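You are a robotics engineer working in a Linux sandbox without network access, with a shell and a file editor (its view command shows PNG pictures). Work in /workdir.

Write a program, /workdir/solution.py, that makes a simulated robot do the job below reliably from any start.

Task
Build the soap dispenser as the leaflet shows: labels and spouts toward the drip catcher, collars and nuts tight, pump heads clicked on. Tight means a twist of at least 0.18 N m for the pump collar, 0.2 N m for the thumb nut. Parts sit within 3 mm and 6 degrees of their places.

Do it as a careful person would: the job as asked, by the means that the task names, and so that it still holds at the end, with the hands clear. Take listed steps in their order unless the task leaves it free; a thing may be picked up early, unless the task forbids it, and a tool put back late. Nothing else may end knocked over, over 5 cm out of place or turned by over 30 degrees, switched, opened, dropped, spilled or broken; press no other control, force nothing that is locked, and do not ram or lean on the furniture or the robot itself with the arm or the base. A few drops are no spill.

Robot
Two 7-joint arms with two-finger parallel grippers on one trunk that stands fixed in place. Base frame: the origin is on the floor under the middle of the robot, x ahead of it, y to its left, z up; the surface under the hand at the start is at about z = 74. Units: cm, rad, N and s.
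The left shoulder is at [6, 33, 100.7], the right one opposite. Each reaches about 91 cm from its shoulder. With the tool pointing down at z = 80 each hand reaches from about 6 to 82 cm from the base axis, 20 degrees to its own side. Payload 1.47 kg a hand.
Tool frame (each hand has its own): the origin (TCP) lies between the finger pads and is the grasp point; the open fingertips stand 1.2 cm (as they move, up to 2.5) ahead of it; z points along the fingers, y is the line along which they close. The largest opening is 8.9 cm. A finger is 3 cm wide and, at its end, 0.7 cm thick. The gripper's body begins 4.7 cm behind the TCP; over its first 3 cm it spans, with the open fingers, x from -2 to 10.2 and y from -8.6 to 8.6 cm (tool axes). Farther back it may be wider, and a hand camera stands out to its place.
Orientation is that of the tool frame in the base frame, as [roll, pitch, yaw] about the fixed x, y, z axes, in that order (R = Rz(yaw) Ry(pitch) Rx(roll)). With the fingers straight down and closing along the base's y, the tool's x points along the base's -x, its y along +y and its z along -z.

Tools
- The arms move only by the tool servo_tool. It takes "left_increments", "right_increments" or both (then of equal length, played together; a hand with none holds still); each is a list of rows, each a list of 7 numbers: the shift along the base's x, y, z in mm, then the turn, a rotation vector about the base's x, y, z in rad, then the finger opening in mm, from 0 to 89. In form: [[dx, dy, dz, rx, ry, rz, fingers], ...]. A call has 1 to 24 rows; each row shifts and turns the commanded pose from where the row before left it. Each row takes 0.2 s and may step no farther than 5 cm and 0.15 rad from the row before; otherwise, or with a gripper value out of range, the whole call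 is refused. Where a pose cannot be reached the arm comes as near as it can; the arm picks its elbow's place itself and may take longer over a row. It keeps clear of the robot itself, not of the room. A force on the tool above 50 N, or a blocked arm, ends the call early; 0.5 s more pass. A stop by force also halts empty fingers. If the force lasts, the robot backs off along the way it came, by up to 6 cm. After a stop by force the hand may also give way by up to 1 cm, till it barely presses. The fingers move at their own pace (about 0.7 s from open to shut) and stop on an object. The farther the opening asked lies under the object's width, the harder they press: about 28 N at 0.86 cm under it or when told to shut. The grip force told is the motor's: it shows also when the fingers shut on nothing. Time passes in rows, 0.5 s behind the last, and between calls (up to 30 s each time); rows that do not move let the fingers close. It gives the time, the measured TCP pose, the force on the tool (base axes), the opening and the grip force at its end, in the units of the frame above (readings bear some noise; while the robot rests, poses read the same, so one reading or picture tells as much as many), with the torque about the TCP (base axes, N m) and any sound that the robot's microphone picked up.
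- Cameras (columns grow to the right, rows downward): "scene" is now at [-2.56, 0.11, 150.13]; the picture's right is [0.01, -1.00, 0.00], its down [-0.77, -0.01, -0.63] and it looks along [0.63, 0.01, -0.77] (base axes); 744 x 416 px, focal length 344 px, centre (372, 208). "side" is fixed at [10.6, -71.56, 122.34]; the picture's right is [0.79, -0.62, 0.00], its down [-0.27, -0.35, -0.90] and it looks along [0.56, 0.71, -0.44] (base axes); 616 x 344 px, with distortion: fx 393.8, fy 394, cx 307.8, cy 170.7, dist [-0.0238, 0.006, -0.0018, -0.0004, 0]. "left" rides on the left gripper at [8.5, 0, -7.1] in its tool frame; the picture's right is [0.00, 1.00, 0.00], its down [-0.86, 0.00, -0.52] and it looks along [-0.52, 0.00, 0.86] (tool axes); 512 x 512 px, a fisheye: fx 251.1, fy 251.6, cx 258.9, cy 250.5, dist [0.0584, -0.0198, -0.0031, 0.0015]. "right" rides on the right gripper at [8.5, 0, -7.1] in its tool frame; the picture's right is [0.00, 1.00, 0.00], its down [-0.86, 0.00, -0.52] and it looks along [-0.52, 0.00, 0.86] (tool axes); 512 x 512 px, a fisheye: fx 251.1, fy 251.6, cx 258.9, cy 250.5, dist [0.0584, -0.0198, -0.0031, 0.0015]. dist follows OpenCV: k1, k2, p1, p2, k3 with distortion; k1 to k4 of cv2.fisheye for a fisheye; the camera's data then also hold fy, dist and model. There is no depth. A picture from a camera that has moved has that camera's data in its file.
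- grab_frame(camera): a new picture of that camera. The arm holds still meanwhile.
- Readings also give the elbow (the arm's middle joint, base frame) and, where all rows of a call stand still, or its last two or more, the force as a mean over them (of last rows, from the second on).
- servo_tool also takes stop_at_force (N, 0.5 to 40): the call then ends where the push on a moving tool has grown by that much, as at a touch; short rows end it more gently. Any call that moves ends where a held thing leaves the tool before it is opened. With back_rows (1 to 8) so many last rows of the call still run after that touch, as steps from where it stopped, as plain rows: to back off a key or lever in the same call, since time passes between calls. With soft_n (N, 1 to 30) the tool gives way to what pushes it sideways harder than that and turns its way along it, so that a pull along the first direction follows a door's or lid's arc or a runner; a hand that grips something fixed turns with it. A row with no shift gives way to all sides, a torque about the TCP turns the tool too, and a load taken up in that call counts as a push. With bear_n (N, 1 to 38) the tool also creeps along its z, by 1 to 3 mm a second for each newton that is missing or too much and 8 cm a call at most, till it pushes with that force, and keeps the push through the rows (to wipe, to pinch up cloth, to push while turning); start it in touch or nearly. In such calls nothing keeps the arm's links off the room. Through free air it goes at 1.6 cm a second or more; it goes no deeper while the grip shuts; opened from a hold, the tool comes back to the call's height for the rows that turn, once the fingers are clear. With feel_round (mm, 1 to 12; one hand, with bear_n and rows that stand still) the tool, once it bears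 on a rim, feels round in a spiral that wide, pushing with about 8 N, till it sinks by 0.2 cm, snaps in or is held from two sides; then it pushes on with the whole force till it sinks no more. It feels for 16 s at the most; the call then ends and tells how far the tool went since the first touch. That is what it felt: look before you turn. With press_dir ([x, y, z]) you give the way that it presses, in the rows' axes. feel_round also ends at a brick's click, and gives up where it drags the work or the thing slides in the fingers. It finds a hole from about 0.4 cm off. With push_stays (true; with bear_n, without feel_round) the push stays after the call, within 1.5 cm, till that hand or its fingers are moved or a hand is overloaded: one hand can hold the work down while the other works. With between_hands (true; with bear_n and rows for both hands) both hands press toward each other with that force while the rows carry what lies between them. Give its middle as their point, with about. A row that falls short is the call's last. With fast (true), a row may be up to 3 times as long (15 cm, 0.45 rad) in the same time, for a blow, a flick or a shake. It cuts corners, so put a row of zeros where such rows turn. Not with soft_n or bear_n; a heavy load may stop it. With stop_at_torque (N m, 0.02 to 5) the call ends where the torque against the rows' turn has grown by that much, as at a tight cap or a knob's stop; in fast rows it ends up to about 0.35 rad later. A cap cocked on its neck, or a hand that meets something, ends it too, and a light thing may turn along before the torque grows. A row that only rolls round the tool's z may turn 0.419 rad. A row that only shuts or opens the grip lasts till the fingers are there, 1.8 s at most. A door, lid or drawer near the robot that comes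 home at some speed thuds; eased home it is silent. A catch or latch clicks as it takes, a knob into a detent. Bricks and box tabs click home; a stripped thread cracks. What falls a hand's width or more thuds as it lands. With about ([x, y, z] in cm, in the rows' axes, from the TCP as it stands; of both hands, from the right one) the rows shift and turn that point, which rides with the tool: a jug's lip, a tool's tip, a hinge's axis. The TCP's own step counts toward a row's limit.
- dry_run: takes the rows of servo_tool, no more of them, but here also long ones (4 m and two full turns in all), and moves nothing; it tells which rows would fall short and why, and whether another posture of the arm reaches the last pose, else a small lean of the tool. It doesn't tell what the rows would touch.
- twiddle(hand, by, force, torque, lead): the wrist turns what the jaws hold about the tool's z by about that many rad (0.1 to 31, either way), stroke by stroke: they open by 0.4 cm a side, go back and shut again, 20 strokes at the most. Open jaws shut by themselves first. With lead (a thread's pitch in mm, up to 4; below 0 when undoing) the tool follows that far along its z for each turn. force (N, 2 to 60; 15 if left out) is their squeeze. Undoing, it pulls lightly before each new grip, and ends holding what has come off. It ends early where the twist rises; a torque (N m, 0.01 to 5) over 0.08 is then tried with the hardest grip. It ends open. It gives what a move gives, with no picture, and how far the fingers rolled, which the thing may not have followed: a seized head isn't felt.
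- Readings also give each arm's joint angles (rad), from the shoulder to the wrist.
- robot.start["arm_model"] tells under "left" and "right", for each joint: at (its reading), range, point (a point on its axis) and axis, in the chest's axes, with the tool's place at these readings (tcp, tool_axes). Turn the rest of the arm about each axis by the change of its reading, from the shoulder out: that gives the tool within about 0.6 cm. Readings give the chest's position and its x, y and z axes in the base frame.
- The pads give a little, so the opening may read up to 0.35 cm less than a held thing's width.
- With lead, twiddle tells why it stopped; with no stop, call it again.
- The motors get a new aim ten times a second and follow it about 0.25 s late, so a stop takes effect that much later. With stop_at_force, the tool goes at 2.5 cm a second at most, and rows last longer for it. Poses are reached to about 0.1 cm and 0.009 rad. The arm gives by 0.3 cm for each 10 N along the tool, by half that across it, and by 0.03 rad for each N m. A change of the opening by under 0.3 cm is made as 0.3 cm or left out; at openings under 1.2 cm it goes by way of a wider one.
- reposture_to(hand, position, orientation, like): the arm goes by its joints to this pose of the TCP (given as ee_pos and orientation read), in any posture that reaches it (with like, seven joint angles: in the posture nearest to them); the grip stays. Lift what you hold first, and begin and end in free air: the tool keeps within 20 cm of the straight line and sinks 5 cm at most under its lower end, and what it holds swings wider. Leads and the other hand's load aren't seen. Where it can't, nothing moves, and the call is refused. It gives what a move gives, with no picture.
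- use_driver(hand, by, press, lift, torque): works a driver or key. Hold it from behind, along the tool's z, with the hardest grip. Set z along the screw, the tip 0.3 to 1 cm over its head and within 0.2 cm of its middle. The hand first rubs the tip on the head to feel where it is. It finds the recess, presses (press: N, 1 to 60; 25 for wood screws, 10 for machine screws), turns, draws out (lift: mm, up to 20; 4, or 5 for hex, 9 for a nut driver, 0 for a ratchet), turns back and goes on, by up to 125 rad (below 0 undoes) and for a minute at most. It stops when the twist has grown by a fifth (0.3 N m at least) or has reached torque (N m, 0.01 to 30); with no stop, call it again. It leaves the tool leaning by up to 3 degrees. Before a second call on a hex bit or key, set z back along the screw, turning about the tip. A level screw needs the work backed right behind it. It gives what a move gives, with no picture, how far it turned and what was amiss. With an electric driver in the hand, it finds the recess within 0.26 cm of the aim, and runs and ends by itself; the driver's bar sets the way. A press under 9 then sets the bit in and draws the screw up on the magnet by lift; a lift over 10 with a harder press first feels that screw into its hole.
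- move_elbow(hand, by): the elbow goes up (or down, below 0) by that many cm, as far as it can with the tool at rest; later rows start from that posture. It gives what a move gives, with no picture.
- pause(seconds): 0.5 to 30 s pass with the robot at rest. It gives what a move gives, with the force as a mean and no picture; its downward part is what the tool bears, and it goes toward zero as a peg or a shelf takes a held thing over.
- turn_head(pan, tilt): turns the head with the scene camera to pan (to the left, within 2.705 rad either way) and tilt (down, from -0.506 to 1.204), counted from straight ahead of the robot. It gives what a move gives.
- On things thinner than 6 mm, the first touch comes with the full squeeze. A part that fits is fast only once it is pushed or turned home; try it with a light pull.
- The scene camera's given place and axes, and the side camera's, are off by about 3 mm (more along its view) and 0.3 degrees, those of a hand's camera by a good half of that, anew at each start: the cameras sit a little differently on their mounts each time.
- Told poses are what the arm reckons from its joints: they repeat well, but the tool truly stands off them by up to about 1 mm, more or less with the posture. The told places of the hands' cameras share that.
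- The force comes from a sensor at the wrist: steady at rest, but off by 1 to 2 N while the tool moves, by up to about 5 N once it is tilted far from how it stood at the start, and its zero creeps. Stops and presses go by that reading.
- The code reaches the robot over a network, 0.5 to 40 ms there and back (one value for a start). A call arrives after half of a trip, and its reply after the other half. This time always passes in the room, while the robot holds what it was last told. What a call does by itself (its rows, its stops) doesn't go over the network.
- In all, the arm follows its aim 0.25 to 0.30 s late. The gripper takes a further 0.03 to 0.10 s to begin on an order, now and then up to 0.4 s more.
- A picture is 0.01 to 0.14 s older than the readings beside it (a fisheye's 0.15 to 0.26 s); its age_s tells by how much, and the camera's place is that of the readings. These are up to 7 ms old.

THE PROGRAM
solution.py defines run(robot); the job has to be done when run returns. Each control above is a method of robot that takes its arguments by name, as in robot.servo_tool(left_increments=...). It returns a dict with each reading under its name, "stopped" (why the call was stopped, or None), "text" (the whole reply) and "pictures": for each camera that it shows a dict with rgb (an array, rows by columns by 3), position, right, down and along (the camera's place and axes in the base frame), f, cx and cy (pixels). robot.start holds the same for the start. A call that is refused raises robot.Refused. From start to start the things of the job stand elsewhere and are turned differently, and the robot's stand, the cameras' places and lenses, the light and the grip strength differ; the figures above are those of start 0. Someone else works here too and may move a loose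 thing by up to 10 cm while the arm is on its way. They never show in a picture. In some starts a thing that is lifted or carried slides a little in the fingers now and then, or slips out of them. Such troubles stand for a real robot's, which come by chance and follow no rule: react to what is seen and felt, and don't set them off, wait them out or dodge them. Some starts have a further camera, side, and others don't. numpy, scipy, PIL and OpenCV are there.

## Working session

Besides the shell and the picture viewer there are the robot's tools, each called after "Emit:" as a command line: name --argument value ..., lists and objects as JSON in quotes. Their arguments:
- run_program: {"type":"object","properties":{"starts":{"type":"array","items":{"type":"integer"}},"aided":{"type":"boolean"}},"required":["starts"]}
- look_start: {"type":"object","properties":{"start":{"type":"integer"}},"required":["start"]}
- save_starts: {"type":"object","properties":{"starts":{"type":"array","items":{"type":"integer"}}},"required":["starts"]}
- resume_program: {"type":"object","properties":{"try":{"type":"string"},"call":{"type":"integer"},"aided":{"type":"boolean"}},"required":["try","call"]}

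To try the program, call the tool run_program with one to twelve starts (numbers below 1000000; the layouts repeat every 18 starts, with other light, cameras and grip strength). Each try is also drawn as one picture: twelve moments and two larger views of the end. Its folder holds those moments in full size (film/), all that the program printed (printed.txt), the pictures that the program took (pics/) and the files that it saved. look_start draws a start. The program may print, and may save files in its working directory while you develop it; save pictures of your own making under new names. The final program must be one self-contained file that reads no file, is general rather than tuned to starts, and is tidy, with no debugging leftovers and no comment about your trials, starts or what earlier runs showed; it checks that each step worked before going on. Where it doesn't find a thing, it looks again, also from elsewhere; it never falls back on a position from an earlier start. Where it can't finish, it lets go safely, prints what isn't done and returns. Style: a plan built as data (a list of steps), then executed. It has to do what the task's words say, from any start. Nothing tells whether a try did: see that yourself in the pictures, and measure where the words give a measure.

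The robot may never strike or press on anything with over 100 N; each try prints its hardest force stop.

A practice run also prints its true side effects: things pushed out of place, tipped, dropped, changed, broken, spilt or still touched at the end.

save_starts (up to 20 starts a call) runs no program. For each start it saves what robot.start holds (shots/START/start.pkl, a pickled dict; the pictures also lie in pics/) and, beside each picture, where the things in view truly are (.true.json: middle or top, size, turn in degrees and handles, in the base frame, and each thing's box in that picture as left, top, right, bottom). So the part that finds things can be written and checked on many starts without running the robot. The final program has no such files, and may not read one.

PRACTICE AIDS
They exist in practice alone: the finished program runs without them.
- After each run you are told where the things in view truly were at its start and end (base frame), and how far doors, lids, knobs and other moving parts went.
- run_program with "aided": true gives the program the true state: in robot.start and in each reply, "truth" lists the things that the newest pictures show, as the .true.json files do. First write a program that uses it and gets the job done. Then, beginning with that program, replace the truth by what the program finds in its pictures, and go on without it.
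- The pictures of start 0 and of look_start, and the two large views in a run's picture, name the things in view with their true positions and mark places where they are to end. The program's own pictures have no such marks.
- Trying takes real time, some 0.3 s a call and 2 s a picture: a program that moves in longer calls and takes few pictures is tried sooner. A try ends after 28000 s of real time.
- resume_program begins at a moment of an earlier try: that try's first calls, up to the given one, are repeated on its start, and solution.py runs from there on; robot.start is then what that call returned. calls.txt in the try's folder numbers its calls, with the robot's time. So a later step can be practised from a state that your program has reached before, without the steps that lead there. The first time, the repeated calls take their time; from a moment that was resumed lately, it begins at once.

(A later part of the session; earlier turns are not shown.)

View /workdir/v/scenes0.png

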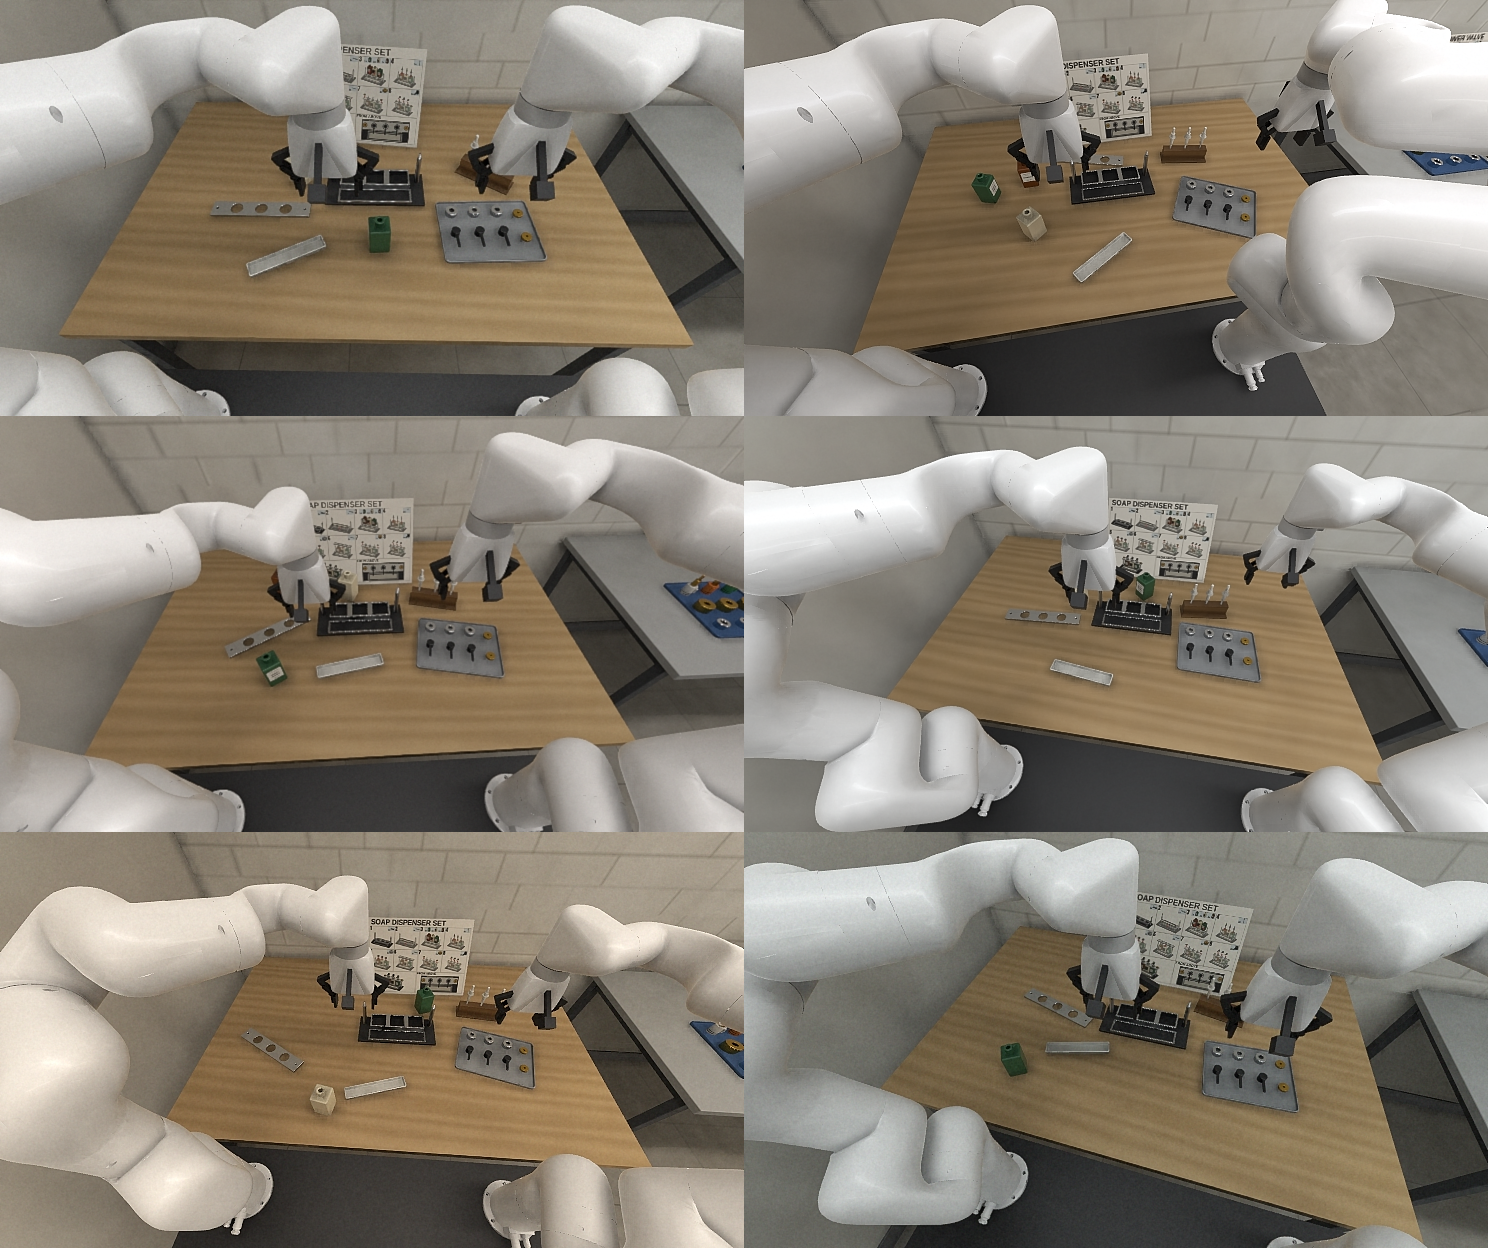

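View /workdir/v/scenes1.png

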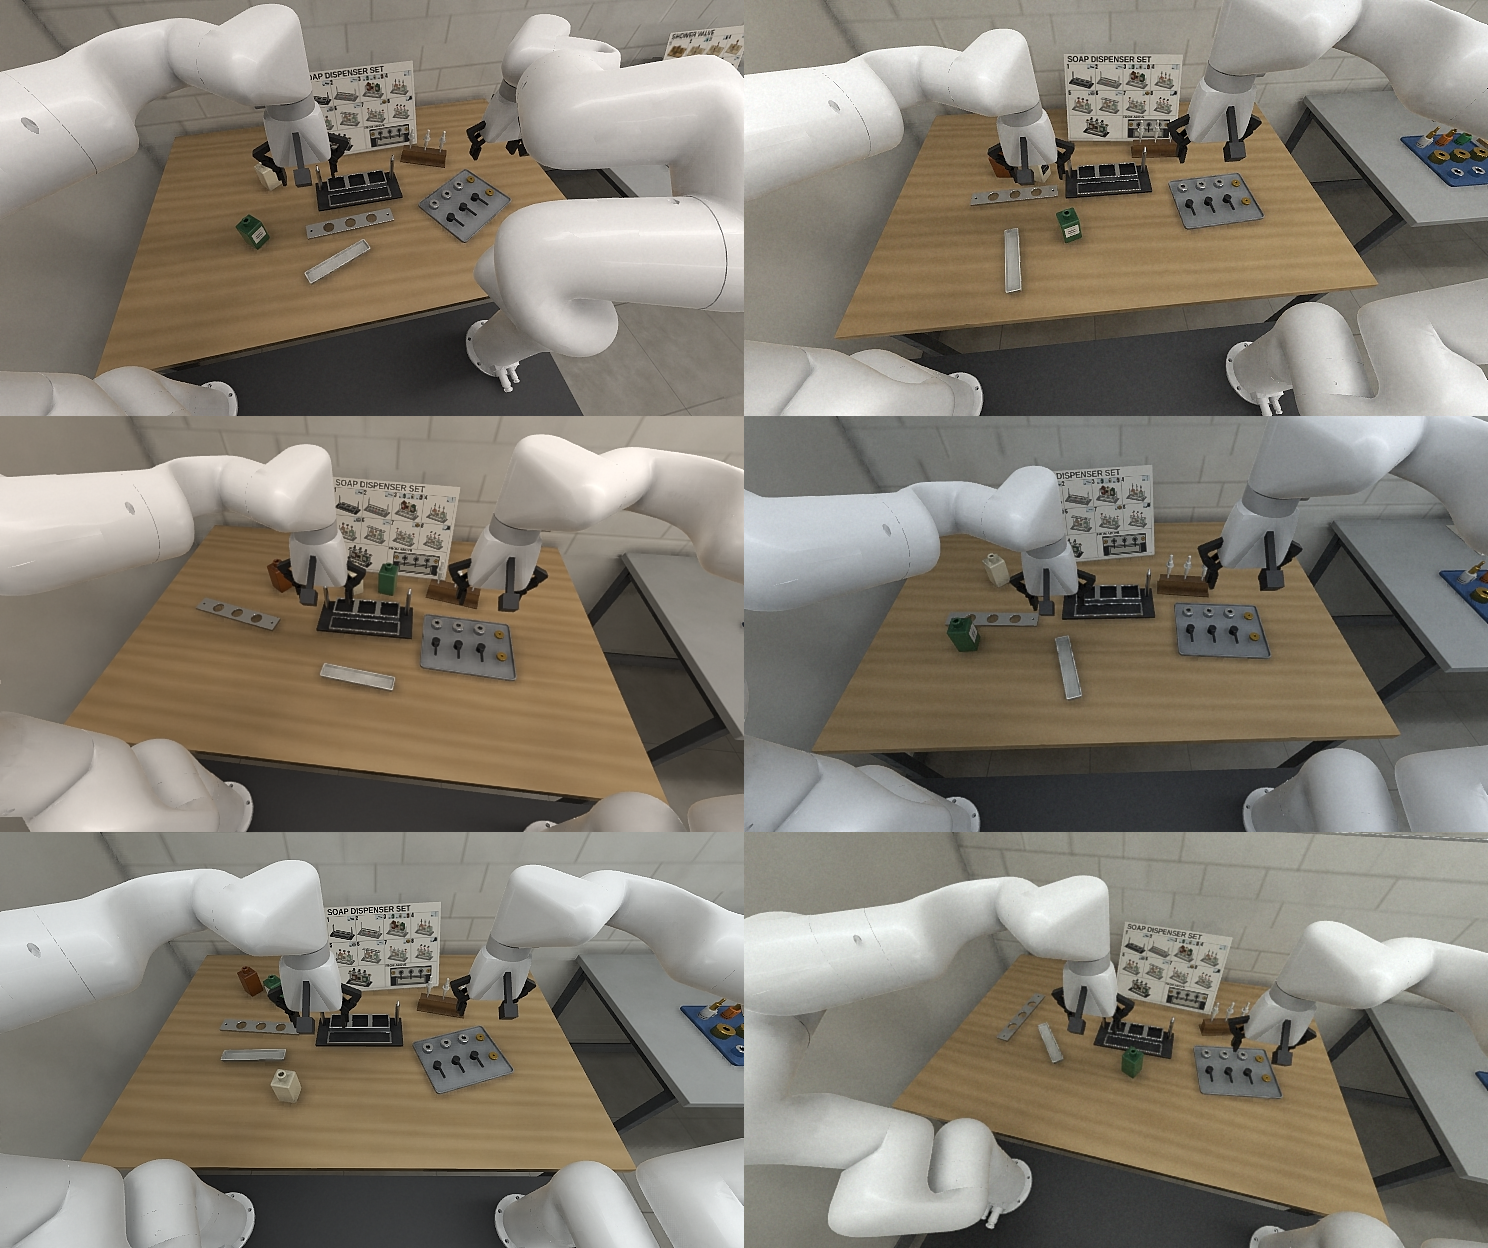

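View /workdir/v/scenes2.png

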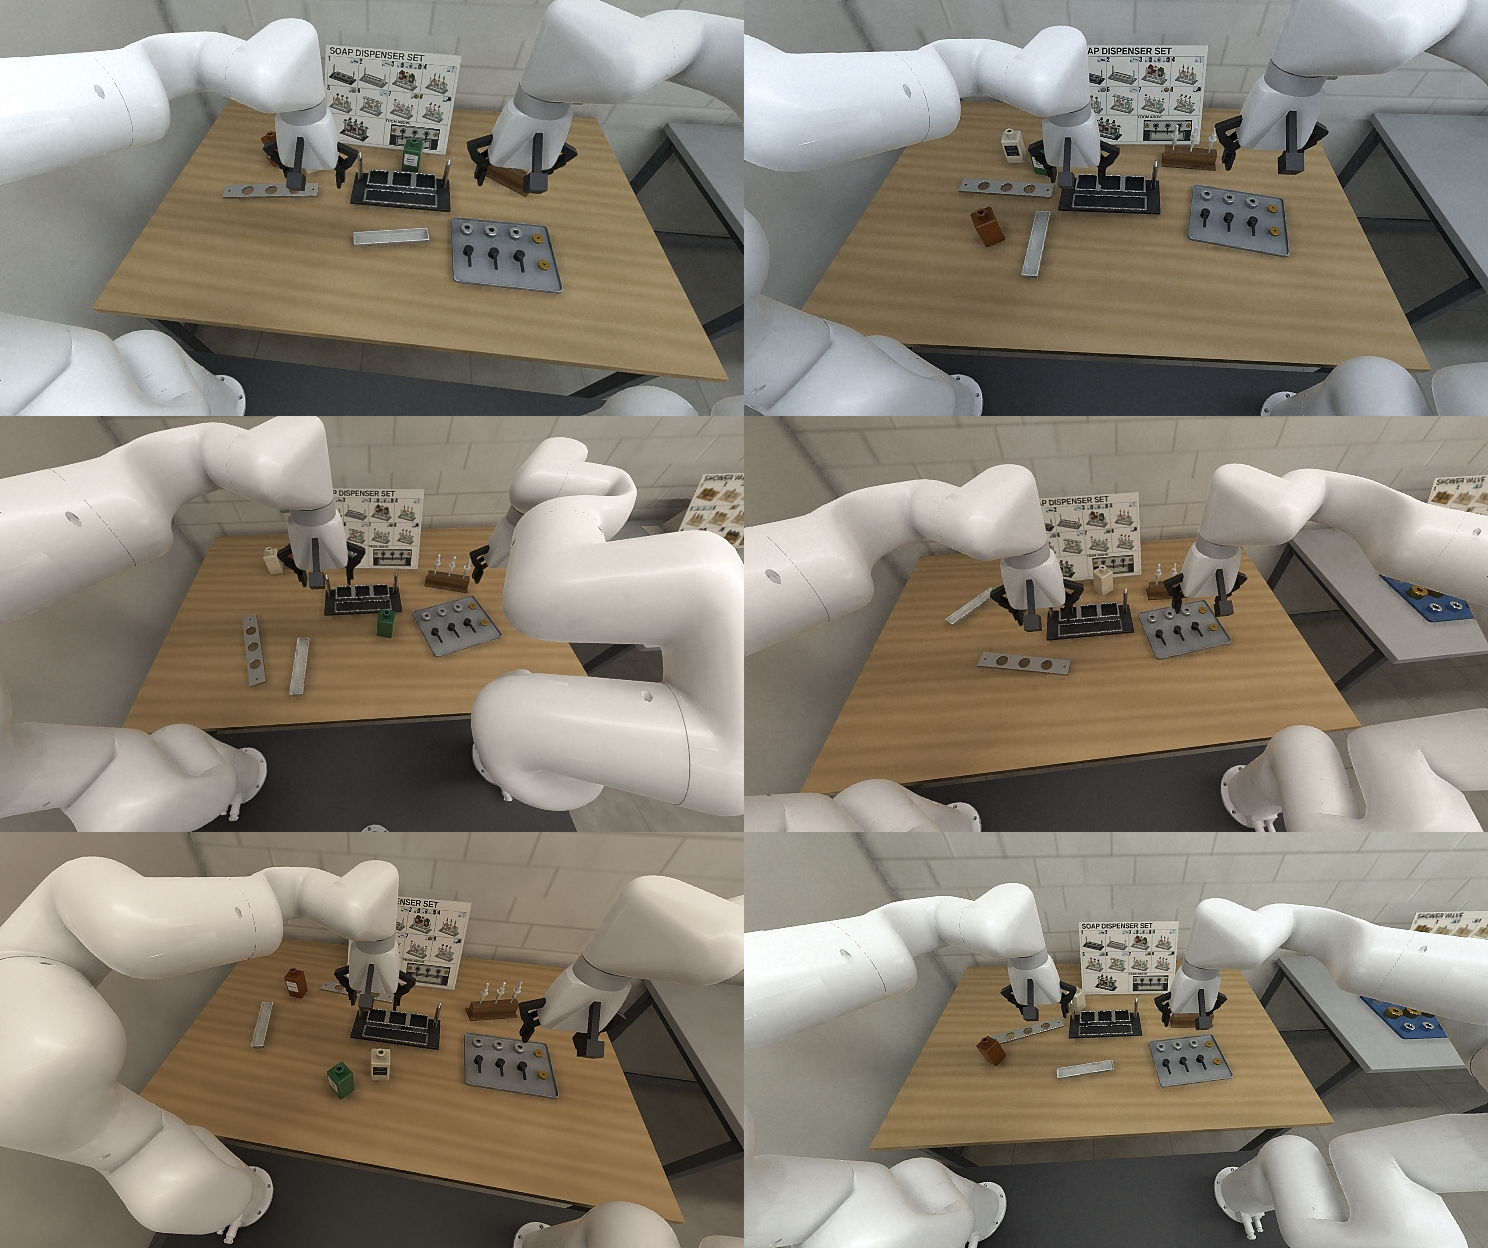

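```bash
cd /workdir; cat > tab.py <<'E'
import json,glob,pickle,sys
import numpy as np
for s in range(18):
    T={}
    for f in glob.glob(f'shots/{s}/pics/*.true.json'):
        for t in json.load(open(f))['things']:
            T[(t['name'],tuple(t['centre']))]=t
    d=pickle.load(open(f'shots/{s}/start.pkl','rb'))
    print('==',s,'L',d['left_ee_pos'],'R',d['right_ee_pos'],'chest',d['chest position'],'head',d['head pan, tilt'],list(d['pictures']), 'f',d['pictures']['scene']['f'],d['pictures']['left']['f'], d['pictures']['left']['rgb'].shape)
    print('  ',' | '.join(f"{k[0].replace(' bottle','').replace('pump ','')} {k[1][0]:.0f},{k[1][1]:.0f},{k[1][2]:.1f} y{t['yaw']:.0f}" for k,t in sorted(T.items())))
E
python3 tab.py
```

```text
== 0 L [38.39, 7.8, 106.56] R [39.64, -23.87, 106.26] chest [0.01, -0.0, 100.71] head [0.014, 0.883] ['scene', 'right', 'left', 'side'] f 343.9 251.1 (512, 512, 3)
   body wash 48,-1,79.5 y4 | conditioner 71,23,79.5 y49 | drip catcher 44,22,74.8 y-63 | lock bar 59,32,74.4 y-90 | collar 58,-22,75.2 y92 | collar 59,-28,75.2 y92 | collar 59,-34,75.2 y92 | head 49,-22,75.4 y-88 | head 50,-28,75.4 y-88 | head 50,-35,75.4 y-88 | tube 70,-38,81.3 y56 | tube 73,-34,81.3 y56 | tube 76,-29,81.3 y56 | shampoo 80,10,79.5 y24 | thumb nut 50,-40,75.1 y92 | thumb nut 58,-40,75.1 y92
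== 1 L [39.03, 3.55, 107.89] R [42.51, -47.94, 106.07] chest [0.02, -0.0, 100.69] head [-0.155, 0.93] ['scene', 'right', 'left', 'side'] f 280.1 251.1 (512, 512, 3)
   body wash 64,32,79.5 y-16 | conditioner 47,16,79.5 y42 | drip catcher 35,-4,74.8 y124 | lock bar 77,-3,74.4 y-104 | collar 52,-49,75.2 y64 | collar 55,-44,75.2 y64 | collar 57,-38,75.2 y64 | head 44,-45,75.4 y-116 | head 46,-40,75.4 y-116 | head 49,-34,75.4 y-116 | tube 72,-45,81.3 y82 | tube 73,-40,81.3 y82 | tube 73,-34,81.3 y82 | shampoo 69,18,79.5 y-87 | thumb nut 41,-50,75.1 y64 | thumb nut 48,-54,75.1 y64
== 2 L [44.89, 11.22, 99.3] R [40.38, -22.59, 108.24] chest [-0.01, 0.0, 100.69] head [-0.054, 0.881] ['scene', 'right', 'left', 'side'] f 289.2 251.1 (512, 512, 3)
   body wash 42,26,79.5 y-58 | conditioner 75,4,79.5 y68 | drip catcher 44,4,74.8 y-79 | lock bar 58,30,74.4 y-59 | collar 55,-36,75.2 y79 | collar 56,-30,75.2 y79 | collar 57,-23,75.2 y79 | head 46,-34,75.4 y-101 | head 47,-28,75.4 y-101 | head 48,-22,75.4 y-101 | tube 69,-32,81.3 y76 | tube 70,-27,81.3 y76 | tube 72,-21,81.3 y76 | shampoo 78,28,79.5 y-18 | thumb nut 45,-40,75.1 y79 | thumb nut 53,-41,75.1 y79
== 3 L [37.09, 12.44, 108.75] R [57.76, -31.08, 101.59] chest [-0.02, 0.02, 100.7] head [0.152, 0.887] ['scene', 'right', 'left', 'side'] f 266.9 251.1 (512, 512, 3)
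   body wash 75,2,79.5 y-134 | conditioner 67,26,79.5 y152 | drip catcher 36,18,74.8 y82 | lock bar 58,38,74.4 y-87 | collar 58,-29,75.2 y88 | collar 58,-22,75.2 y88 | collar 58,-16,75.2 y88 | head 49,-29,75.4 y-92 | head 49,-22,75.4 y-92 | head 49,-16,75.4 y-92 | tube 69,-16,81.3 y96 | tube 69,-21,81.3 y96 | tube 70,-27,81.3 y96 | shampoo 82,29,79.5 y29 | thumb nut 49,-34,75.1 y88 | thumb nut 57,-35,75.1 y88
== 4 L [45.58, 8.1, 104.51] R [46.31, -35.21, 100.49] chest [0.0, 0.02, 100.7] head [0.068, 0.901] ['scene', 'right', 'left', 'side'] f 257.2 251.1 (512, 512, 3)
   body wash 75,-16,79.5 y21 | conditioner 30,17,79.5 y78 | drip catcher 37,2,74.8 y107 | lock bar 50,41,74.4 y59 | collar 58,-46,75.2 y74 | collar 59,-39,75.2 y74 | collar 61,-33,75.2 y74 | head 49,-43,75.4 y-106 | head 51,-37,75.4 y-106 | head 52,-31,75.4 y-106 | tube 73,-43,81.3 y84 | tube 74,-38,81.3 y84 | tube 74,-32,81.3 y84 | shampoo 90,16,79.5 y51 | thumb nut 47,-48,75.1 y74 | thumb nut 55,-51,75.1 y74
== 5 L [36.71, 13.68, 108.23] R [36.56, -13.97, 108.66] chest [0.01, -0.0, 100.68] head [0.272, 0.916] ['scene', 'right', 'left', 'side'] f 294.4 251.1 (512, 512, 3)
   body wash 36,44,79.5 y-150 | conditioner 85,35,79.5 y160 | drip catcher 47,29,74.8 y106 | lock bar 63,42,74.4 y-107 | collar 57,-14,75.2 y93 | collar 58,-20,75.2 y93 | collar 58,-27,75.2 y93 | head 48,-14,75.4 y-87 | head 49,-21,75.4 y-87 | head 49,-27,75.4 y-87 | tube 74,-19,81.3 y78 | tube 75,-14,81.3 y78 | tube 76,-8,81.3 y78 | shampoo 77,22,79.5 y-131 | thumb nut 49,-33,75.1 y93 | thumb nut 57,-33,75.1 y93
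== 6 L [39.02, 2.88, 109.01] R [43.45, -41.32, 103.41] chest [0.0, 0.0, 100.7] head [-0.204, 0.918] ['scene', 'right', 'left', 'side'] f 283.1 251.1 (512, 512, 3)
   body wash 49,24,79.5 y-44 | conditioner 72,20,79.5 y126 | drip catcher 36,0,74.8 y-68 | lock bar 49,-5,74.4 y-87 | collar 50,-34,75.2 y119 | collar 53,-39,75.2 y119 | collar 56,-45,75.2 y119 | head 42,-38,75.4 y-61 | head 46,-44,75.4 y-61 | head 49,-49,75.4 y-61 | tube 71,-42,81.3 y67 | tube 73,-37,81.3 y67 | tube 75,-32,81.3 y67 | shampoo 90,11,79.5 y34 | thumb nut 52,-54,75.1 y119 | thumb nut 58,-50,75.1 y119
== 7 L [44.89, 11.64, 102.83] R [40.2, -22.9, 109.87] chest [-0.0, 0.0, 100.68] head [-0.094, 0.909] ['scene', 'right', 'left', 'side'] f 295.1 251.1 (512, 512, 3)
   body wash 47,8,79.5 y-71 | conditioner 72,18,79.5 y-28 | drip catcher 40,24,74.8 y8 | lock bar 64,26,74.4 y-88 | collar 61,-30,75.2 y94 | collar 62,-36,75.2 y94 | collar 62,-42,75.2 y94 | head 52,-30,75.4 y-86 | head 53,-37,75.4 y-86 | head 53,-43,75.4 y-86 | tube 81,-29,81.3 y86 | tube 81,-24,81.3 y86 | tube 81,-18,81.3 y86 | shampoo 75,31,79.5 y83 | thumb nut 54,-49,75.1 y94 | thumb nut 61,-48,75.1 y94
== 8 L [43.52, 15.97, 103.11] R [43.35, -16.33, 105.86] chest [0.0, -0.01, 100.71] head [0.11, 0.873] ['scene', 'right', 'left', 'side'] f 318.5 251.1 (512, 512, 3)
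   body wash 77,4,79.5 y80 | conditioner 75,16,79.5 y29 | drip catcher 41,10,74.8 y-97 | lock bar 60,51,74.4 y-103 | collar 61,-25,75.2 y87 | collar 62,-18,75.2 y87 | collar 62,-12,75.2 y87 | head 52,-24,75.4 y-93 | head 53,-18,75.4 y-93 | head 53,-11,75.4 y-93 | tube 74,-23,81.3 y78 | tube 76,-17,81.3 y78 | tube 77,-12,81.3 y78 | shampoo 74,40,79.5 y143 | thumb nut 52,-30,75.1 y87 | thumb nut 60,-30,75.1 y87
== 9 L [44.97, 10.91, 99.36] R [39.68, -23.82, 110.24] chest [0.0, -0.01, 100.7] head [-0.026, 0.892] ['scene', 'right', 'left', 'side'] f 319.7 251.1 (512, 512, 3)
   body wash 52,41,79.5 y2 | conditioner 79,37,79.5 y43 | drip catcher 44,11,74.8 y-166 | lock bar 62,36,74.4 y-92 | collar 62,-38,75.2 y86 | collar 62,-31,75.2 y86 | collar 63,-25,75.2 y86 | head 53,-37,75.4 y-94 | head 53,-30,75.4 y-94 | head 54,-24,75.4 y-94 | tube 73,-30,81.3 y83 | tube 74,-25,81.3 y83 | tube 74,-20,81.3 y83 | shampoo 74,23,79.5 y-11 | thumb nut 52,-43,75.1 y86 | thumb nut 60,-43,75.1 y86
== 10 L [37.56, 10.99, 107.15] R [43.72, -24.14, 104.23] chest [0.0, -0.01, 100.68] head [0.009, 0.888] ['scene', 'right', 'left', 'side'] f 289.4 251.1 (512, 512, 3)
   body wash 79,36,79.5 y-134 | conditioner 38,25,79.5 y170 | drip catcher 52,39,74.8 y-89 | lock bar 64,40,74.4 y-94 | collar 55,-17,75.2 y107 | collar 56,-23,75.2 y107 | collar 58,-29,75.2 y107 | head 46,-20,75.4 y-73 | head 48,-26,75.4 y-73 | head 50,-32,75.4 y-73 | tube 72,-30,81.3 y76 | tube 74,-24,81.3 y76 | tube 75,-19,81.3 y76 | shampoo 84,47,79.5 y139 | thumb nut 52,-38,75.1 y107 | thumb nut 59,-35,75.1 y107
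== 11 L [35.83, 15.99, 108.75] R [41.3, -21.08, 103.51] chest [-0.01, 0.0, 100.69] head [0.225, 0.86] ['scene', 'right', 'left', 'side'] f 262.4 251.1 (512, 512, 3)
   body wash 48,8,79.5 y154 | conditioner 84,38,79.5 y60 | drip catcher 53,41,74.8 y40 | lock bar 65,58,74.4 y173 | collar 61,-16,75.2 y99 | collar 62,-23,75.2 y99 | collar 63,-29,75.2 y99 | head 52,-18,75.4 y-81 | head 53,-24,75.4 y-81 | head 54,-30,75.4 y-81 | tube 74,-17,81.3 y105 | tube 75,-22,81.3 y105 | tube 77,-28,81.3 y105 | shampoo 76,24,79.5 y-144 | thumb nut 55,-36,75.1 y99 | thumb nut 63,-35,75.1 y99
== 12 L [42.99, 17.15, 102.97] R [42.51, -18.29, 107.18] chest [-0.02, 0.01, 100.7] head [0.115, 0.876] ['scene', 'right', 'left', 'side'] f 342.2 251.1 (512, 512, 3)
   body wash 79,-3,79.5 y-99 | conditioner 75,29,79.5 y118 | drip catcher 50,2,74.8 y101 | lock bar 63,39,74.4 y98 | collar 55,-31,75.2 y89 | collar 55,-25,75.2 y89 | collar 55,-18,75.2 y89 | head 46,-31,75.4 y-91 | head 46,-25,75.4 y-91 | head 46,-18,75.4 y-91 | tube 74,-36,81.3 y55 | tube 77,-32,81.3 y55 | tube 80,-27,81.3 y55 | shampoo 77,41,79.5 y-136 | thumb nut 46,-37,75.1 y89 | thumb nut 54,-37,75.1 y89
== 13 L [45.05, 10.49, 100.57] R [40.81, -21.79, 109.98] chest [0.01, -0.01, 100.73] head [0.045, 0.892] ['scene', 'right', 'left', 'side'] f 339.5 251.1 (512, 512, 3)
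   body wash 72,26,79.5 y-100 | conditioner 77,36,79.5 y-85 | drip catcher 45,23,74.8 y-180 | lock bar 64,36,74.4 y-92 | collar 61,-36,75.2 y80 | collar 62,-29,75.2 y80 | collar 63,-23,75.2 y80 | head 52,-34,75.4 y-100 | head 53,-28,75.4 y-100 | head 54,-22,75.4 y-100 | tube 78,-25,81.3 y86 | tube 78,-19,81.3 y86 | tube 78,-14,81.3 y86 | shampoo 46,36,79.5 y32 | thumb nut 51,-40,75.1 y80 | thumb nut 59,-41,75.1 y80
== 14 L [38.45, 7.62, 110.22] R [41.92, -33.06, 105.21] chest [-0.01, 0.01, 100.7] head [-0.059, 0.948] ['scene', 'right', 'left', 'side'] f 256.1 251.1 (512, 512, 3)
   body wash 48,-8,79.5 y73 | conditioner 82,36,79.5 y97 | drip catcher 36,21,74.8 y179 | lock bar 44,38,74.4 y18 | collar 53,-23,75.2 y105 | collar 54,-29,75.2 y105 | collar 56,-35,75.2 y105 | head 44,-25,75.4 y-75 | head 46,-31,75.4 y-75 | head 47,-37,75.4 y-75 | tube 68,-39,81.3 y73 | tube 69,-34,81.3 y73 | tube 71,-29,81.3 y73 | shampoo 85,28,79.5 y107 | thumb nut 49,-43,75.1 y105 | thumb nut 56,-41,75.1 y105
== 15 L [38.19, 8.65, 106.06] R [39.25, -24.54, 104.32] chest [-0.01, -0.02, 100.69] head [-0.119, 0.873] ['scene', 'right', 'left', 'side'] f 289.8 251.1 (512, 512, 3)
   body wash 73,23,79.5 y-126 | conditioner 78,-6,79.5 y124 | drip catcher 75,41,74.8 y138 | lock bar 48,21,74.4 y-103 | collar 61,-21,75.2 y98 | collar 62,-28,75.2 y98 | collar 63,-34,75.2 y98 | head 52,-23,75.4 y-82 | head 53,-29,75.4 y-82 | head 54,-35,75.4 y-82 | tube 73,-36,81.3 y89 | tube 73,-31,81.3 y89 | tube 74,-25,81.3 y89 | shampoo 78,12,79.5 y31 | thumb nut 54,-41,75.1 y98 | thumb nut 62,-40,75.1 y98
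== 16 L [45.25, 9.6, 103.19] R [38.18, -26.12, 106.19] chest [-0.0, 0.01, 100.7] head [0.173, 0.895] ['scene', 'right', 'left', 'side'] f 293.9 251.1 (512, 512, 3)
   body wash 37,18,79.5 y-130 | conditioner 44,8,79.5 y-82 | drip catcher 56,50,74.8 y-167 | lock bar 78,22,74.4 y-95 | collar 60,-34,75.2 y89 | collar 60,-28,75.2 y89 | collar 61,-22,75.2 y89 | head 52,-34,75.4 y-91 | head 52,-28,75.4 y-91 | head 52,-22,75.4 y-91 | tube 74,-22,81.3 y105 | tube 76,-27,81.3 y105 | tube 77,-32,81.3 y105 | shampoo 74,44,79.5 y-98 | thumb nut 51,-40,75.1 y89 | thumb nut 59,-40,75.1 y89
== 17 L [43.83, 14.72, 105.59] R [41.42, -20.56, 103.45] chest [-0.01, 0.01, 100.7] head [-0.056, 0.887] ['scene', 'right', 'left', 'side'] f 249.4 251.1 (512, 512, 3)
   body wash 87,26,79.5 y-125 | conditioner 79,12,79.5 y54 | drip catcher 46,8,74.8 y98 | lock bar 66,31,74.4 y-72 | collar 54,-21,75.2 y95 | collar 54,-27,75.2 y95 | collar 55,-33,75.2 y95 | head 45,-21,75.4 y-85 | head 46,-28,75.4 y-85 | head 46,-34,75.4 y-85 | tube 67,-41,81.3 y88 | tube 68,-36,81.3 y88 | tube 68,-30,81.3 y88 | shampoo 53,41,79.5 y148 | thumb nut 47,-40,75.1 y95 | thumb nut 55,-39,75.1 y95
```

```bash
cd /workdir; cat > lib0.py <<'E'
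import numpy as np, cv2, math, pickle
from scipy.spatial.transform import Rotation as Rot

def rpy(o): return Rot.from_euler('xyz', o).as_matrix()
def to_rpy(R): return Rot.from_matrix(R).as_euler('xyz')
def Rz(a): return Rot.from_rotvec([0,0,a]).as_matrix()
def Ry(a): return Rot.from_rotvec([0,a,0]).as_matrix()
def Rx(a): return Rot.from_rotvec([a,0,0]).as_matrix()
DOWN=np.diag([-1.,1,-1])
def down(yaw=0,pitch=0): return Rz(yaw)@Ry(-pitch)@DOWN
D=math.radians

class Bot:
    def __init__(s,robot):
        s.r=robot; s.last=dict(robot.start); s.grip={h:min(89,s.last[h+'_grip_width']*10) for h in('left','right')}
    def up(s,rep,show=False):
        s.last.update(rep)
        if show or rep.get('stopped'): print(rep['text'])
        return rep
    def pos(s,h): return np.array(s.last[h+'_ee_pos'],float)
    def R(s,h): return rpy(s.last[h+'_orientation'])
    def move(s,h,p=None,R=None,g=None,step=4.0,turn=0.14,show=False,**kw):
        p0,R0=s.pos(h),s.R(h)
        p=p0 if p is None else np.array(p,float); R=R0 if R is None else R
        if g is not None: s.grip[h]=g
        d=p-p0; w=Rot.from_matrix(R@R0.T).as_rotvec()
        n=max(1,int(math.ceil(max(np.linalg.norm(d)/step,np.linalg.norm(w)/turn))))
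        rows=[[*(d*10/n),*(w/n),s.grip[h]]]*n
        rows=[[float(x) for x in r] for r in rows]
        while rows:
            rep=s.up(s.r.servo_tool(**{h+'_increments':rows[:24]},**kw),show); rows=rows[24:]
            if rep['stopped']: break
        return rep
    def snap(s,cam,name):
        rep=s.r.grab_frame(camera=cam)
        p=rep['pictures'][cam]
        pickle.dump({'pic':p,'truth':rep.get('truth'),'state':{k:v for k,v in s.last.items() if k not in('pictures','truth')}},open(name+'.pkl','wb'))
        cv2.imwrite(name+'.png',p['rgb'][:,:,::-1])
        return p
E
cat lib0.py > solution.py; cat >> solution.py <<'E'
def run(robot):
    b=Bot(robot)
    print(robot.start.get('truth'))
    rep=b.move('left',[40,35,106],down(),show=True)
    print({k:(v if k!='pictures' else list(v)) for k,v in rep.items() if k!='text'})
    rep=robot.grab_frame(camera='scene'); print(rep['text']); print(list(rep))
    b.move('right',[55,-10,105],down(0,D(30)))
    b.move('right',[68,0,100],down(0,D(40)),show=True)
    b.snap('right','leaf_a')
    for i,(y,z) in enumerate([(9,100),(-5,100),(-5,92),(9,93)]):
        b.move('right',[76,y,z],down(0,D(40)),show=True)
        b.snap('right',f'leaf_b{i}')
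    b.move('right',[62,0,98],down(0,0),show=True)
    b.snap('right','base_a')
    b.move('right',[60,0,90],down(0,0),show=True)
    b.snap('right','base_b')
    b.move('right',[70,0,92],down(0,D(-31)),show=True)
    b.snap('right','base_c')
    b.move('right',[55,-28,98],down(0,0))
    b.move('right',[55,-28,82],down(0,0),show=True)
    b.snap('right','tray_a')
    b.move('right',[55,-28,95],down(0,0))
    b.move('right',[66,-30,92],down(D(-34),D(15)))
    b.snap('right','rack_a')
E
```

```text
(no output)
```

Emit:
run_program --starts '[0]' --aided true

```text
start 0: the program ran to its end; ended at 24 s after 25 calls; force stops 0; side effects: none; picture: runs/002_start0/film.png
truly, at the start (base frame, cm): shampoo bottle middle [80.2, 10.4, 79.5], turned 24.0 degrees; pump tube middle [76.1, -29.1, 81.3], turned 56.0 degrees; conditioner bottle middle [71.3, 22.7, 79.5], turned 49.0 degrees; pump tube middle [73.0, -33.7, 81.3], turned 56.0 degrees; body wash bottle middle [47.8, -1.3, 79.5], turned 4.0 degrees; pump tube middle [69.9, -38.2, 81.3], turned 56.0 degrees; lock bar middle [59.1, 32.4, 74.4], turned -90.0 degrees; drip catcher middle [43.5, 22.2, 74.8], turned -63.0 degrees; pump collar middle [58.3, -21.5, 75.2], turned 92.0 degrees; pump head middle [49.3, -21.9, 75.4], turned -88.0 degrees; pump collar middle [58.6, -27.9, 75.2], turned 92.0 degrees; pump head middle [49.6, -28.3, 75.4], turned -88.0 degrees; pump collar middle [58.8, -34.3, 75.2], turned 92.0 degrees; pump head middle [49.8, -34.7, 75.4], turned -88.0 degrees; thumb nut middle [58.0, -40.0, 75.1], turned 92.0 degrees; thumb nut middle [50.0, -40.4, 75.1], turned 92.0 degrees
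truly, at the end (base frame, cm): shampoo bottle middle [80.2, 10.4, 79.5], turned 24.0 degrees; pump tube middle [76.1, -29.1, 81.3], turned 56.0 degrees; conditioner bottle middle [71.3, 22.7, 79.5], turned 49.0 degrees; pump tube middle [73.0, -33.7, 81.3], turned 56.0 degrees; body wash bottle middle [47.8, -1.3, 79.5], turned 4.0 degrees; pump tube middle [69.9, -38.2, 81.3], turned 56.0 degrees; lock bar middle [59.1, 32.4, 74.4], turned -90.0 degrees; drip catcher middle [43.5, 22.2, 74.8], turned -63.0 degrees; pump collar middle [58.3, -21.5, 75.2], turned 92.0 degrees; pump head middle [49.3, -21.9, 75.4], turned -88.0 degrees; pump collar middle [58.6, -27.9, 75.2], turned 92.0 degrees; pump head middle [49.6, -28.3, 75.4], turned -88.0 degrees; pump collar middle [58.8, -34.3, 75.2], turned 92.0 degrees; pump head middle [49.8, -34.7, 75.4], turned -88.0 degrees; thumb nut middle [58.0, -40.0, 75.1], turned 92.0 degrees; thumb nut middle [50.0, -40.4, 75.1], turned 92.0 degrees
e_pos: [39.96, 35.0, 106.0]
left_orientation: [3.142, 0.0, -3.14]
left_ft_force: [-0.5, -0.2, 0.3]
left_torque: [0.03, -0.08, -0.01]
left_grip_width: 8.87
left_grip_force: 0.0
left_joint angles: [0.478, -0.527, -0.414, 2.218, -0.206, 1.415, -2.991]
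left_elbow: [-2.37, 39.7, 128.38]
right_ee_pos: [60.05, -0.08, 90.08]
right_orientation: [-3.138, -0.003, 3.135]
right_ft_force: [0.2, 0.2, -0.1]
right_torque: [-0.03, 0.03, 0.0]
right_grip_width: 8.87
right_grip_force: 0.1
right_joint angles: [0.867, 0.667, -0.457, 1.356, 0.298, 1.19, -2.752]
right_elbow: [21.88, -17.91, 120.81]
right joints allow a turn about the tool's z of: [6.109, -0.349]
chest position: [0.01, -0.0, 100.71]
chest axes: [[1.0, 0.0, 0.0], [0.0, 1.0, 0.0], [0.0, 0.0, 1.0]]
head pan, tilt: [0.014, 0.883]
clock: 17.3
left_ee_pos: [39.96, 35.0, 106.0]
left_orientation: [3.142, 0.0, -3.14]
left_ft_force: [-0.1, -0.1, 0.3]
left_torque: [0.01, -0.03, 0.0]
left_grip_width: 8.87
left_grip_force: 0.0
left_joint angles: [0.478, -0.527, -0.414, 2.218, -0.206, 1.415, -2.993]
left_elbow: [-2.37, 39.7, 128.38]
right_ee_pos: [63.53, -0.17, 90.79]
right_orientation: [-3.141, -0.192, 3.138]
right_ft_force: [0.2, 0.1, -0.6]
right_torque: [-0.01, 0.04, 0.0]
right_grip_width: 8.87
right_grip_force: 0.2
right_joint angles: [0.525, 1.211, -0.3, 0.295, 0.365, 1.82, -2.686]
right_elbow: [32.0, -19.69, 106.31]
right hand out of reach, approached as far as the arm can: row 2 (row 2: the arm is stretched; short by 1.6 cm and 0.087 rad)
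right joints allow a turn about the tool's z of: [5.76, -0.349]
chest position: [0.01, -0.0, 100.71]
chest axes: [[1.0, -0.0001, 0.0001], [0.0001, 1.0, 0.0], [-0.0001, 0.0, 1.0]]
head pan, tilt: [0.014, 0.883]
clock: 21.4
left_ee_pos: [39.95, 35.0, 106.0]
left_orientation: [3.142, 0.0, -3.14]
left_ft_force: [0.1, -0.3, 0.2]
left_torque: [0.04, 0.01, -0.01]
left_grip_width: 8.87
left_grip_force: 0.0
left_joint angles: [0.478, -0.527, -0.414, 2.218, -0.206, 1.415, -2.991]
left_elbow: [-2.37, 39.7, 128.38]
right_ee_pos: [55.06, -27.87, 82.02]
right_orientation: [-3.138, -0.002, -3.14]
right_ft_force: [0.0, 0.3, 0.4]
right_torque: [-0.04, -0.01, 0.0]
right_grip_width: 8.87
right_grip_force: 0.0
right_joint angles: [0.18, 0.288, -0.077, 2.133, 0.028, 0.724, -3.058]
right_elbow: [19.19, -31.01, 127.29]
right joints allow a turn about the tool's z of: [6.283, 0.0]
chest position: [0.01, -0.0, 100.71]
chest axes: [[1.0, 0.0, 0.0], [0.0, 1.0, 0.0], [0.0, 0.0, 1.0]]
head pan, tilt: [0.014, 0.883]
```

```bash
cd /workdir; ls -R runs | head -80; cat runs/002_start0/calls.txt; head -60 runs/002_start0/printed.txt | cut -c1-1500
```

```text
runs:
002_start0

runs/002_start0:
base_a.pkl
base_a.png
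base_b.pkl
base_b.png
base_c.pkl
base_c.png
calls.txt
film
film.png
leaf_a.pkl
leaf_a.png
leaf_b0.pkl
leaf_b0.png
leaf_b1.pkl
leaf_b1.png
leaf_b2.pkl
leaf_b2.png
leaf_b3.pkl
leaf_b3.png
pics
printed.txt
rack_a.pkl
rack_a.png
solution.py
tray_a.pkl
tray_a.png

runs/002_start0/film:
00_0s.png
01_0s.png
02_2s.png
03_2s.png
04_8s.png
05_8s.png
06_13s.png
07_13s.png
08_20s.png
09_20s.png
10_24s.png
11_24s.png

runs/002_start0/pics:
000_left.json
000_left.png
000_right.json
000_right.png
000_scene.json
000_scene.png
000_side.json
000_side.png
002_scene.json
002_scene.png
005_right.json
005_right.png
008_right.json
008_right.png
010_right.json
010_right.png
012_right.json
012_right.png
015_right.json
015_right.png
017_right.json
017_right.png
019_right.json
019_right.png
021_right.json
021_right.png
025_right.json
025_right.png
028_right.json
028_right.png
1 2.0 s servo_tool
2 2.0 s grab_frame
3 3.8 s servo_tool
4 5.5 s servo_tool
5 5.6 s grab_frame
6 7.6 s servo_tool
7 7.6 s grab_frame
8 9.8 s servo_tool
9 9.8 s grab_frame
10 11.6 s servo_tool
11 11.6 s grab_frame
12 13.0 s servo_tool
13 13.0 s grab_frame
14 14.6 s servo_tool
15 14.7 s grab_frame
16 16.0 s servo_tool
17 16.0 s grab_frame
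18 17.3 s servo_tool
19 17.3 s grab_frame
20 20.0 s servo_tool
21 21.4 s servo_tool
22 21.4 s grab_frame
23 22.8 s servo_tool
24 24.4 s servo_tool
25 24.4 s grab_frame
[{'name': 'shampoo bottle', 'centre': [80.2, 10.4, 79.5], 'size': [5.4, 5.4, 11.0], 'yaw': 24.0, 'tilt': 0, 'foot_top_z': [74.0, 85.0]}, {'name': 'pump tube', 'centre': [76.1, -29.1, 81.3], 'size': [2.4, 2.4, 13.5], 'yaw': 56.0, 'tilt': 0, 'foot_top_z': [74.6, 88.1]}, {'name': 'conditioner bottle', 'centre': [71.3, 22.7, 79.5], 'size': [5.4, 5.4, 11.0], 'yaw': 49.0, 'tilt': 0, 'foot_top_z': [74.0, 85.0]}, {'name': 'pump tube', 'centre': [73.0, -33.7, 81.3], 'size': [2.4, 2.4, 13.5], 'yaw': 56.0, 'tilt': 0, 'foot_top_z': [74.6, 88.1]}, {'name': 'body wash bottle', 'centre': [47.8, -1.3, 79.5], 'size': [5.4, 5.4, 11.0], 'yaw': 4.0, 'tilt': 0, 'foot_top_z': [74.0, 85.0]}, {'name': 'pump tube', 'centre': [69.9, -38.2, 81.3], 'size': [2.4, 2.4, 13.5], 'yaw': 56.0, 'tilt': 0, 'foot_top_z': [74.6, 88.1]}, {'name': 'lock bar', 'centre': [59.1, 32.4, 74.4], 'size': [28.0, 5.0, 0.9], 'yaw': -90.0, 'tilt': 0, 'foot_top_z': [74.0, 74.9]}, {'name': 'drip catcher', 'centre': [43.5, 22.2, 74.8], 'size': [20.0, 4.0, 1.6], 'yaw': -63.0, 'tilt': 0, 'foot_top_z': [74.0, 75.6]}, {'name': 'pump collar', 'centre': [58.3, -21.5, 75.2], 'size': [3.2, 3.2, 1.7], 'yaw': 92.0, 'tilt': 0, 'foot_top_z': [74.4, 76.1]}, {'name': 'pump head', 'centre': [49.3, -21.9, 75.4], 'size': [2.4, 6.4, 2.1], 'yaw': -88.0, 'tilt': 0, 'foot_top_z': [74.4, 76.5]}, {'name': 'pump collar', 'centre': [58.6, -27.9, 75.2], 'size': [3.2, 3.2, 1.7], 'yaw': 92.0, 'tilt': 0, 'foot_top_z': [74.4, 76.1]}, {'name': 'pump head', 'cen
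clock: 2.0
left_ee_pos: [39.96, 35.01, 105.99]
left_orientation: [-3.138, 0.0, 3.141]
left_ft_force: [-0.1, 0.1, -0.3]
left_torque: [0.0, -0.03, 0.0]
left_grip_width: 8.87
left_grip_force: 0.0
left_joint angles: [0.478, -0.527, -0.415, 2.218, -0.204, 1.415, -2.995]
left_elbow: [-2.4, 39.81, 128.4]
right_ee_pos: [39.65, -23.87, 106.26]
right_orientation: [3.141, 0.0, 3.14]
right_ft_force: [0.2, 0.1, 0.4]
right_torque: [-0.01, 0.02, 0.0]
right_grip_width: 8.87
right_grip_force: 0.1
right_joint angles: [1.319, -0.686, -0.756, 2.168, -0.449, 1.517, -2.426]
right_elbow: [5.61, -48.99, 125.81]
left joints allow a turn about the tool's z of: [1.222, -6.283]
chest position: [0.01, -0.0, 100.71]
chest axes: [[1.0, 0.0001, 0.0], [-0.0001, 1.0, 0.0], [0.0, 0.0, 1.0]]
head pan, tilt: [0.014, 0.883]
{'stopped': None, 'clock': 2.0, 'left_ee_pos': [39.96, 35.01, 105.99], 'left_orientation': [-3.138, 0.0, 3.141], 'left_ft_force': [-0.1, 0.1, -0.3], 'left_torque': [0.0, -0.03, 0.0], 'left_grip_width': 8.87, 'left_grip_force': 0.0, 'left_joint angles': [0.478, -0.527, -0.415, 2.218, -0.204, 1.415, -2.995], 'left_elbow': [-2.4, 39.81, 128.4], 'right_ee_pos': [39.65, -23.87, 106.26], 'right_orientation': [3.141, 0.0, 3.14], 'right_ft_force': [0.2, 0.1, 0.4], 'right_torque': [-0.01, 0.02, 0.0], 'right_grip_width': 8.87, 'right_grip_force': 0.1, 'right_joint angles': [1.319, -0.686, -0.756, 2.168, -0.449, 1.517, -2.426], 'right_elbow': [5.61, -48.99, 125.81], "left joints allow a turn about the tool's z of": [1.222, -6.283], 'chest position': [0.01, -0.0, 100.71], 'chest axes': [[1.0, 0.0001, 0.0], [-0.0001, 1.0, 0.0], [0.0, 0.0, 1.0]], 'head pan, tilt': [0.014, 0.883], 'truth': [{'name': 'shampoo bottle', 'centre': [80.2, 10.4, 79.5], 'size': [5.4, 5.4, 11.0], 'yaw': 24.0, 'tilt': 0, 'foot_top_z':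 [74.0, 85.0]}, {'name': 'pump tube', 'centre': [76.1, -29.1, 81.3], 'size': [2.4, 2.4, 13.5], 'yaw': 56.0, 'tilt': 0, 'foot_top_z': [74.6, 88.1]}, {'name': 'conditioner bottle', 'centre': [71.3, 22.7, 79.5], 'size': [5.4, 5.4, 11.0], 'yaw': 49.0, 'tilt': 0, 'foot_top_z': [74.0, 85.0]}, {'name': 'pump tube', 'centre': [73.0, -33.7, 81.3], 'size': [2.4, 2.4, 13.5], 'yaw': 56.0, 'tilt': 0, 'foot_top_z': [74.6, 88.1]}, {'name': 'body wash bottle', 'centre': [47.8, -1.3, 79.5], 'size': [5.4
taken
['stopped', 'text', 'taken', 'truth', 'pictures']
clock: 5.5
left_ee_pos: [39.95, 35.02, 106.0]
left_orientation: [3.142, 0.0, -3.14]
left_ft_force: [-0.1, -0.1, 0.0]
left_torque: [0.03, -0.01, -0.01]
left_grip_width: 8.87
left_grip_force: 0.2
left_joint angles: [0.478, -0.527, -0.414, 2.218, -0.206, 1.415, -2.993]
left_elbow: [-2.37, 39.7, 128.38]
right_ee_pos: [67.91, 0.15, 99.94]
right_orientation: [3.138, 0.698, 3.138]
right_ft_force: [1.1, -0.2, 0.2]
right_torque: [0.02, 0.12, 0.03]
right_grip_width: 8.87
right_grip_force: 0.0
right_joint angles: [1.199, 0.536, -0.777, 1.674, -0.026, 0.466, -2.508]
right_elbow: [16.01, -17.4, 124.01]
right joints allow a turn about the tool's z of: [6.283, -0.873]
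chest position: [0.01, -0.0, 100.71]
chest axes: [[1.0, 0.0001, 0.0], [-0.0001, 1.0, 0.0], [0.0, 0.0, 1.0]]
head pan, tilt: [0.014, 0.883]
clock: 7.6
left_ee_pos: [39.96, 35.0, 106.0]
left_orientation: [3.142, 0.0, -3.14]
left_ft_force: [-0.2, -0.2, 0.0]
left_torque: [0.02, -0.03, 0.0]
left_grip_width: 8.87
left_grip_force: 0.0
left_joint angles: [0.478, -0.527, -0.414, 2.218, -0.206, 1.415, -2.991]
left_elbow: [-2.37, 39.7, 128.38]
right_ee_pos: [76.03, 8.94, 100.17]
right_orientation: [-3.14, 0.7, -3.135]
right_ft_force: [1.1, -0.2, 0.1]
right_torque: [0.02, 0.12, 0.02]
right_grip_width: 8.87
```

```bash
cd /workdir; cat > mont.py <<'E'
import sys,cv2,numpy as np
# usage: mont.py out cols scale rot files...
out,cols,sc,rot=sys.argv[1],int(sys.argv[2]),float(sys.argv[3]),int(sys.argv[4])
ims=[]
for f in sys.argv[5:]:
    crop=None
    if '@' in f: f,c=f.split('@'); crop=[int(x) for x in c.split(',')]
    im=cv2.imread(f)
    if crop: im=im[crop[1]:crop[3],crop[0]:crop[2]]
    if rot: im=im[::-1,::-1]
    im=cv2.resize(im,None,fx=sc,fy=sc,interpolation=cv2.INTER_CUBIC if sc>=1 else cv2.INTER_AREA)
    cv2.putText(im,f.split('/')[-1][:-4],(3,12),0,0.45,(0,255,255),1)
    ims.append(im)
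h=max(i.shape[0] for i in ims); w=max(i.shape[1] for i in ims)
rows=(len(ims)+cols-1)//cols
W=np.zeros((rows*h,cols*w,3),np.uint8)
for k,i in enumerate(ims): W[k//cols*h:k//cols*h+i.shape[0],k%cols*w:k%cols*w+i.shape[1]]=i
cv2.imwrite(out,W)
E
cd runs/002_start0; python3 ../../mont.py ../../v/a.png 2 1.8 1 leaf_b0.png@0,60,512,440 leaf_b1.png@0,60,512,440 leaf_b2.png@0,60,512,440 leaf_b3.png@0,60,512,440;  python3 ../../mont.py ../../v/b.png 2 1.8 1 base_a.png@0,60,512,440 base_b.png@0,60,512,440 tray_a.png@0,60,512,440 rack_a.png@0,60,512,440
```

```text
(no output)
```

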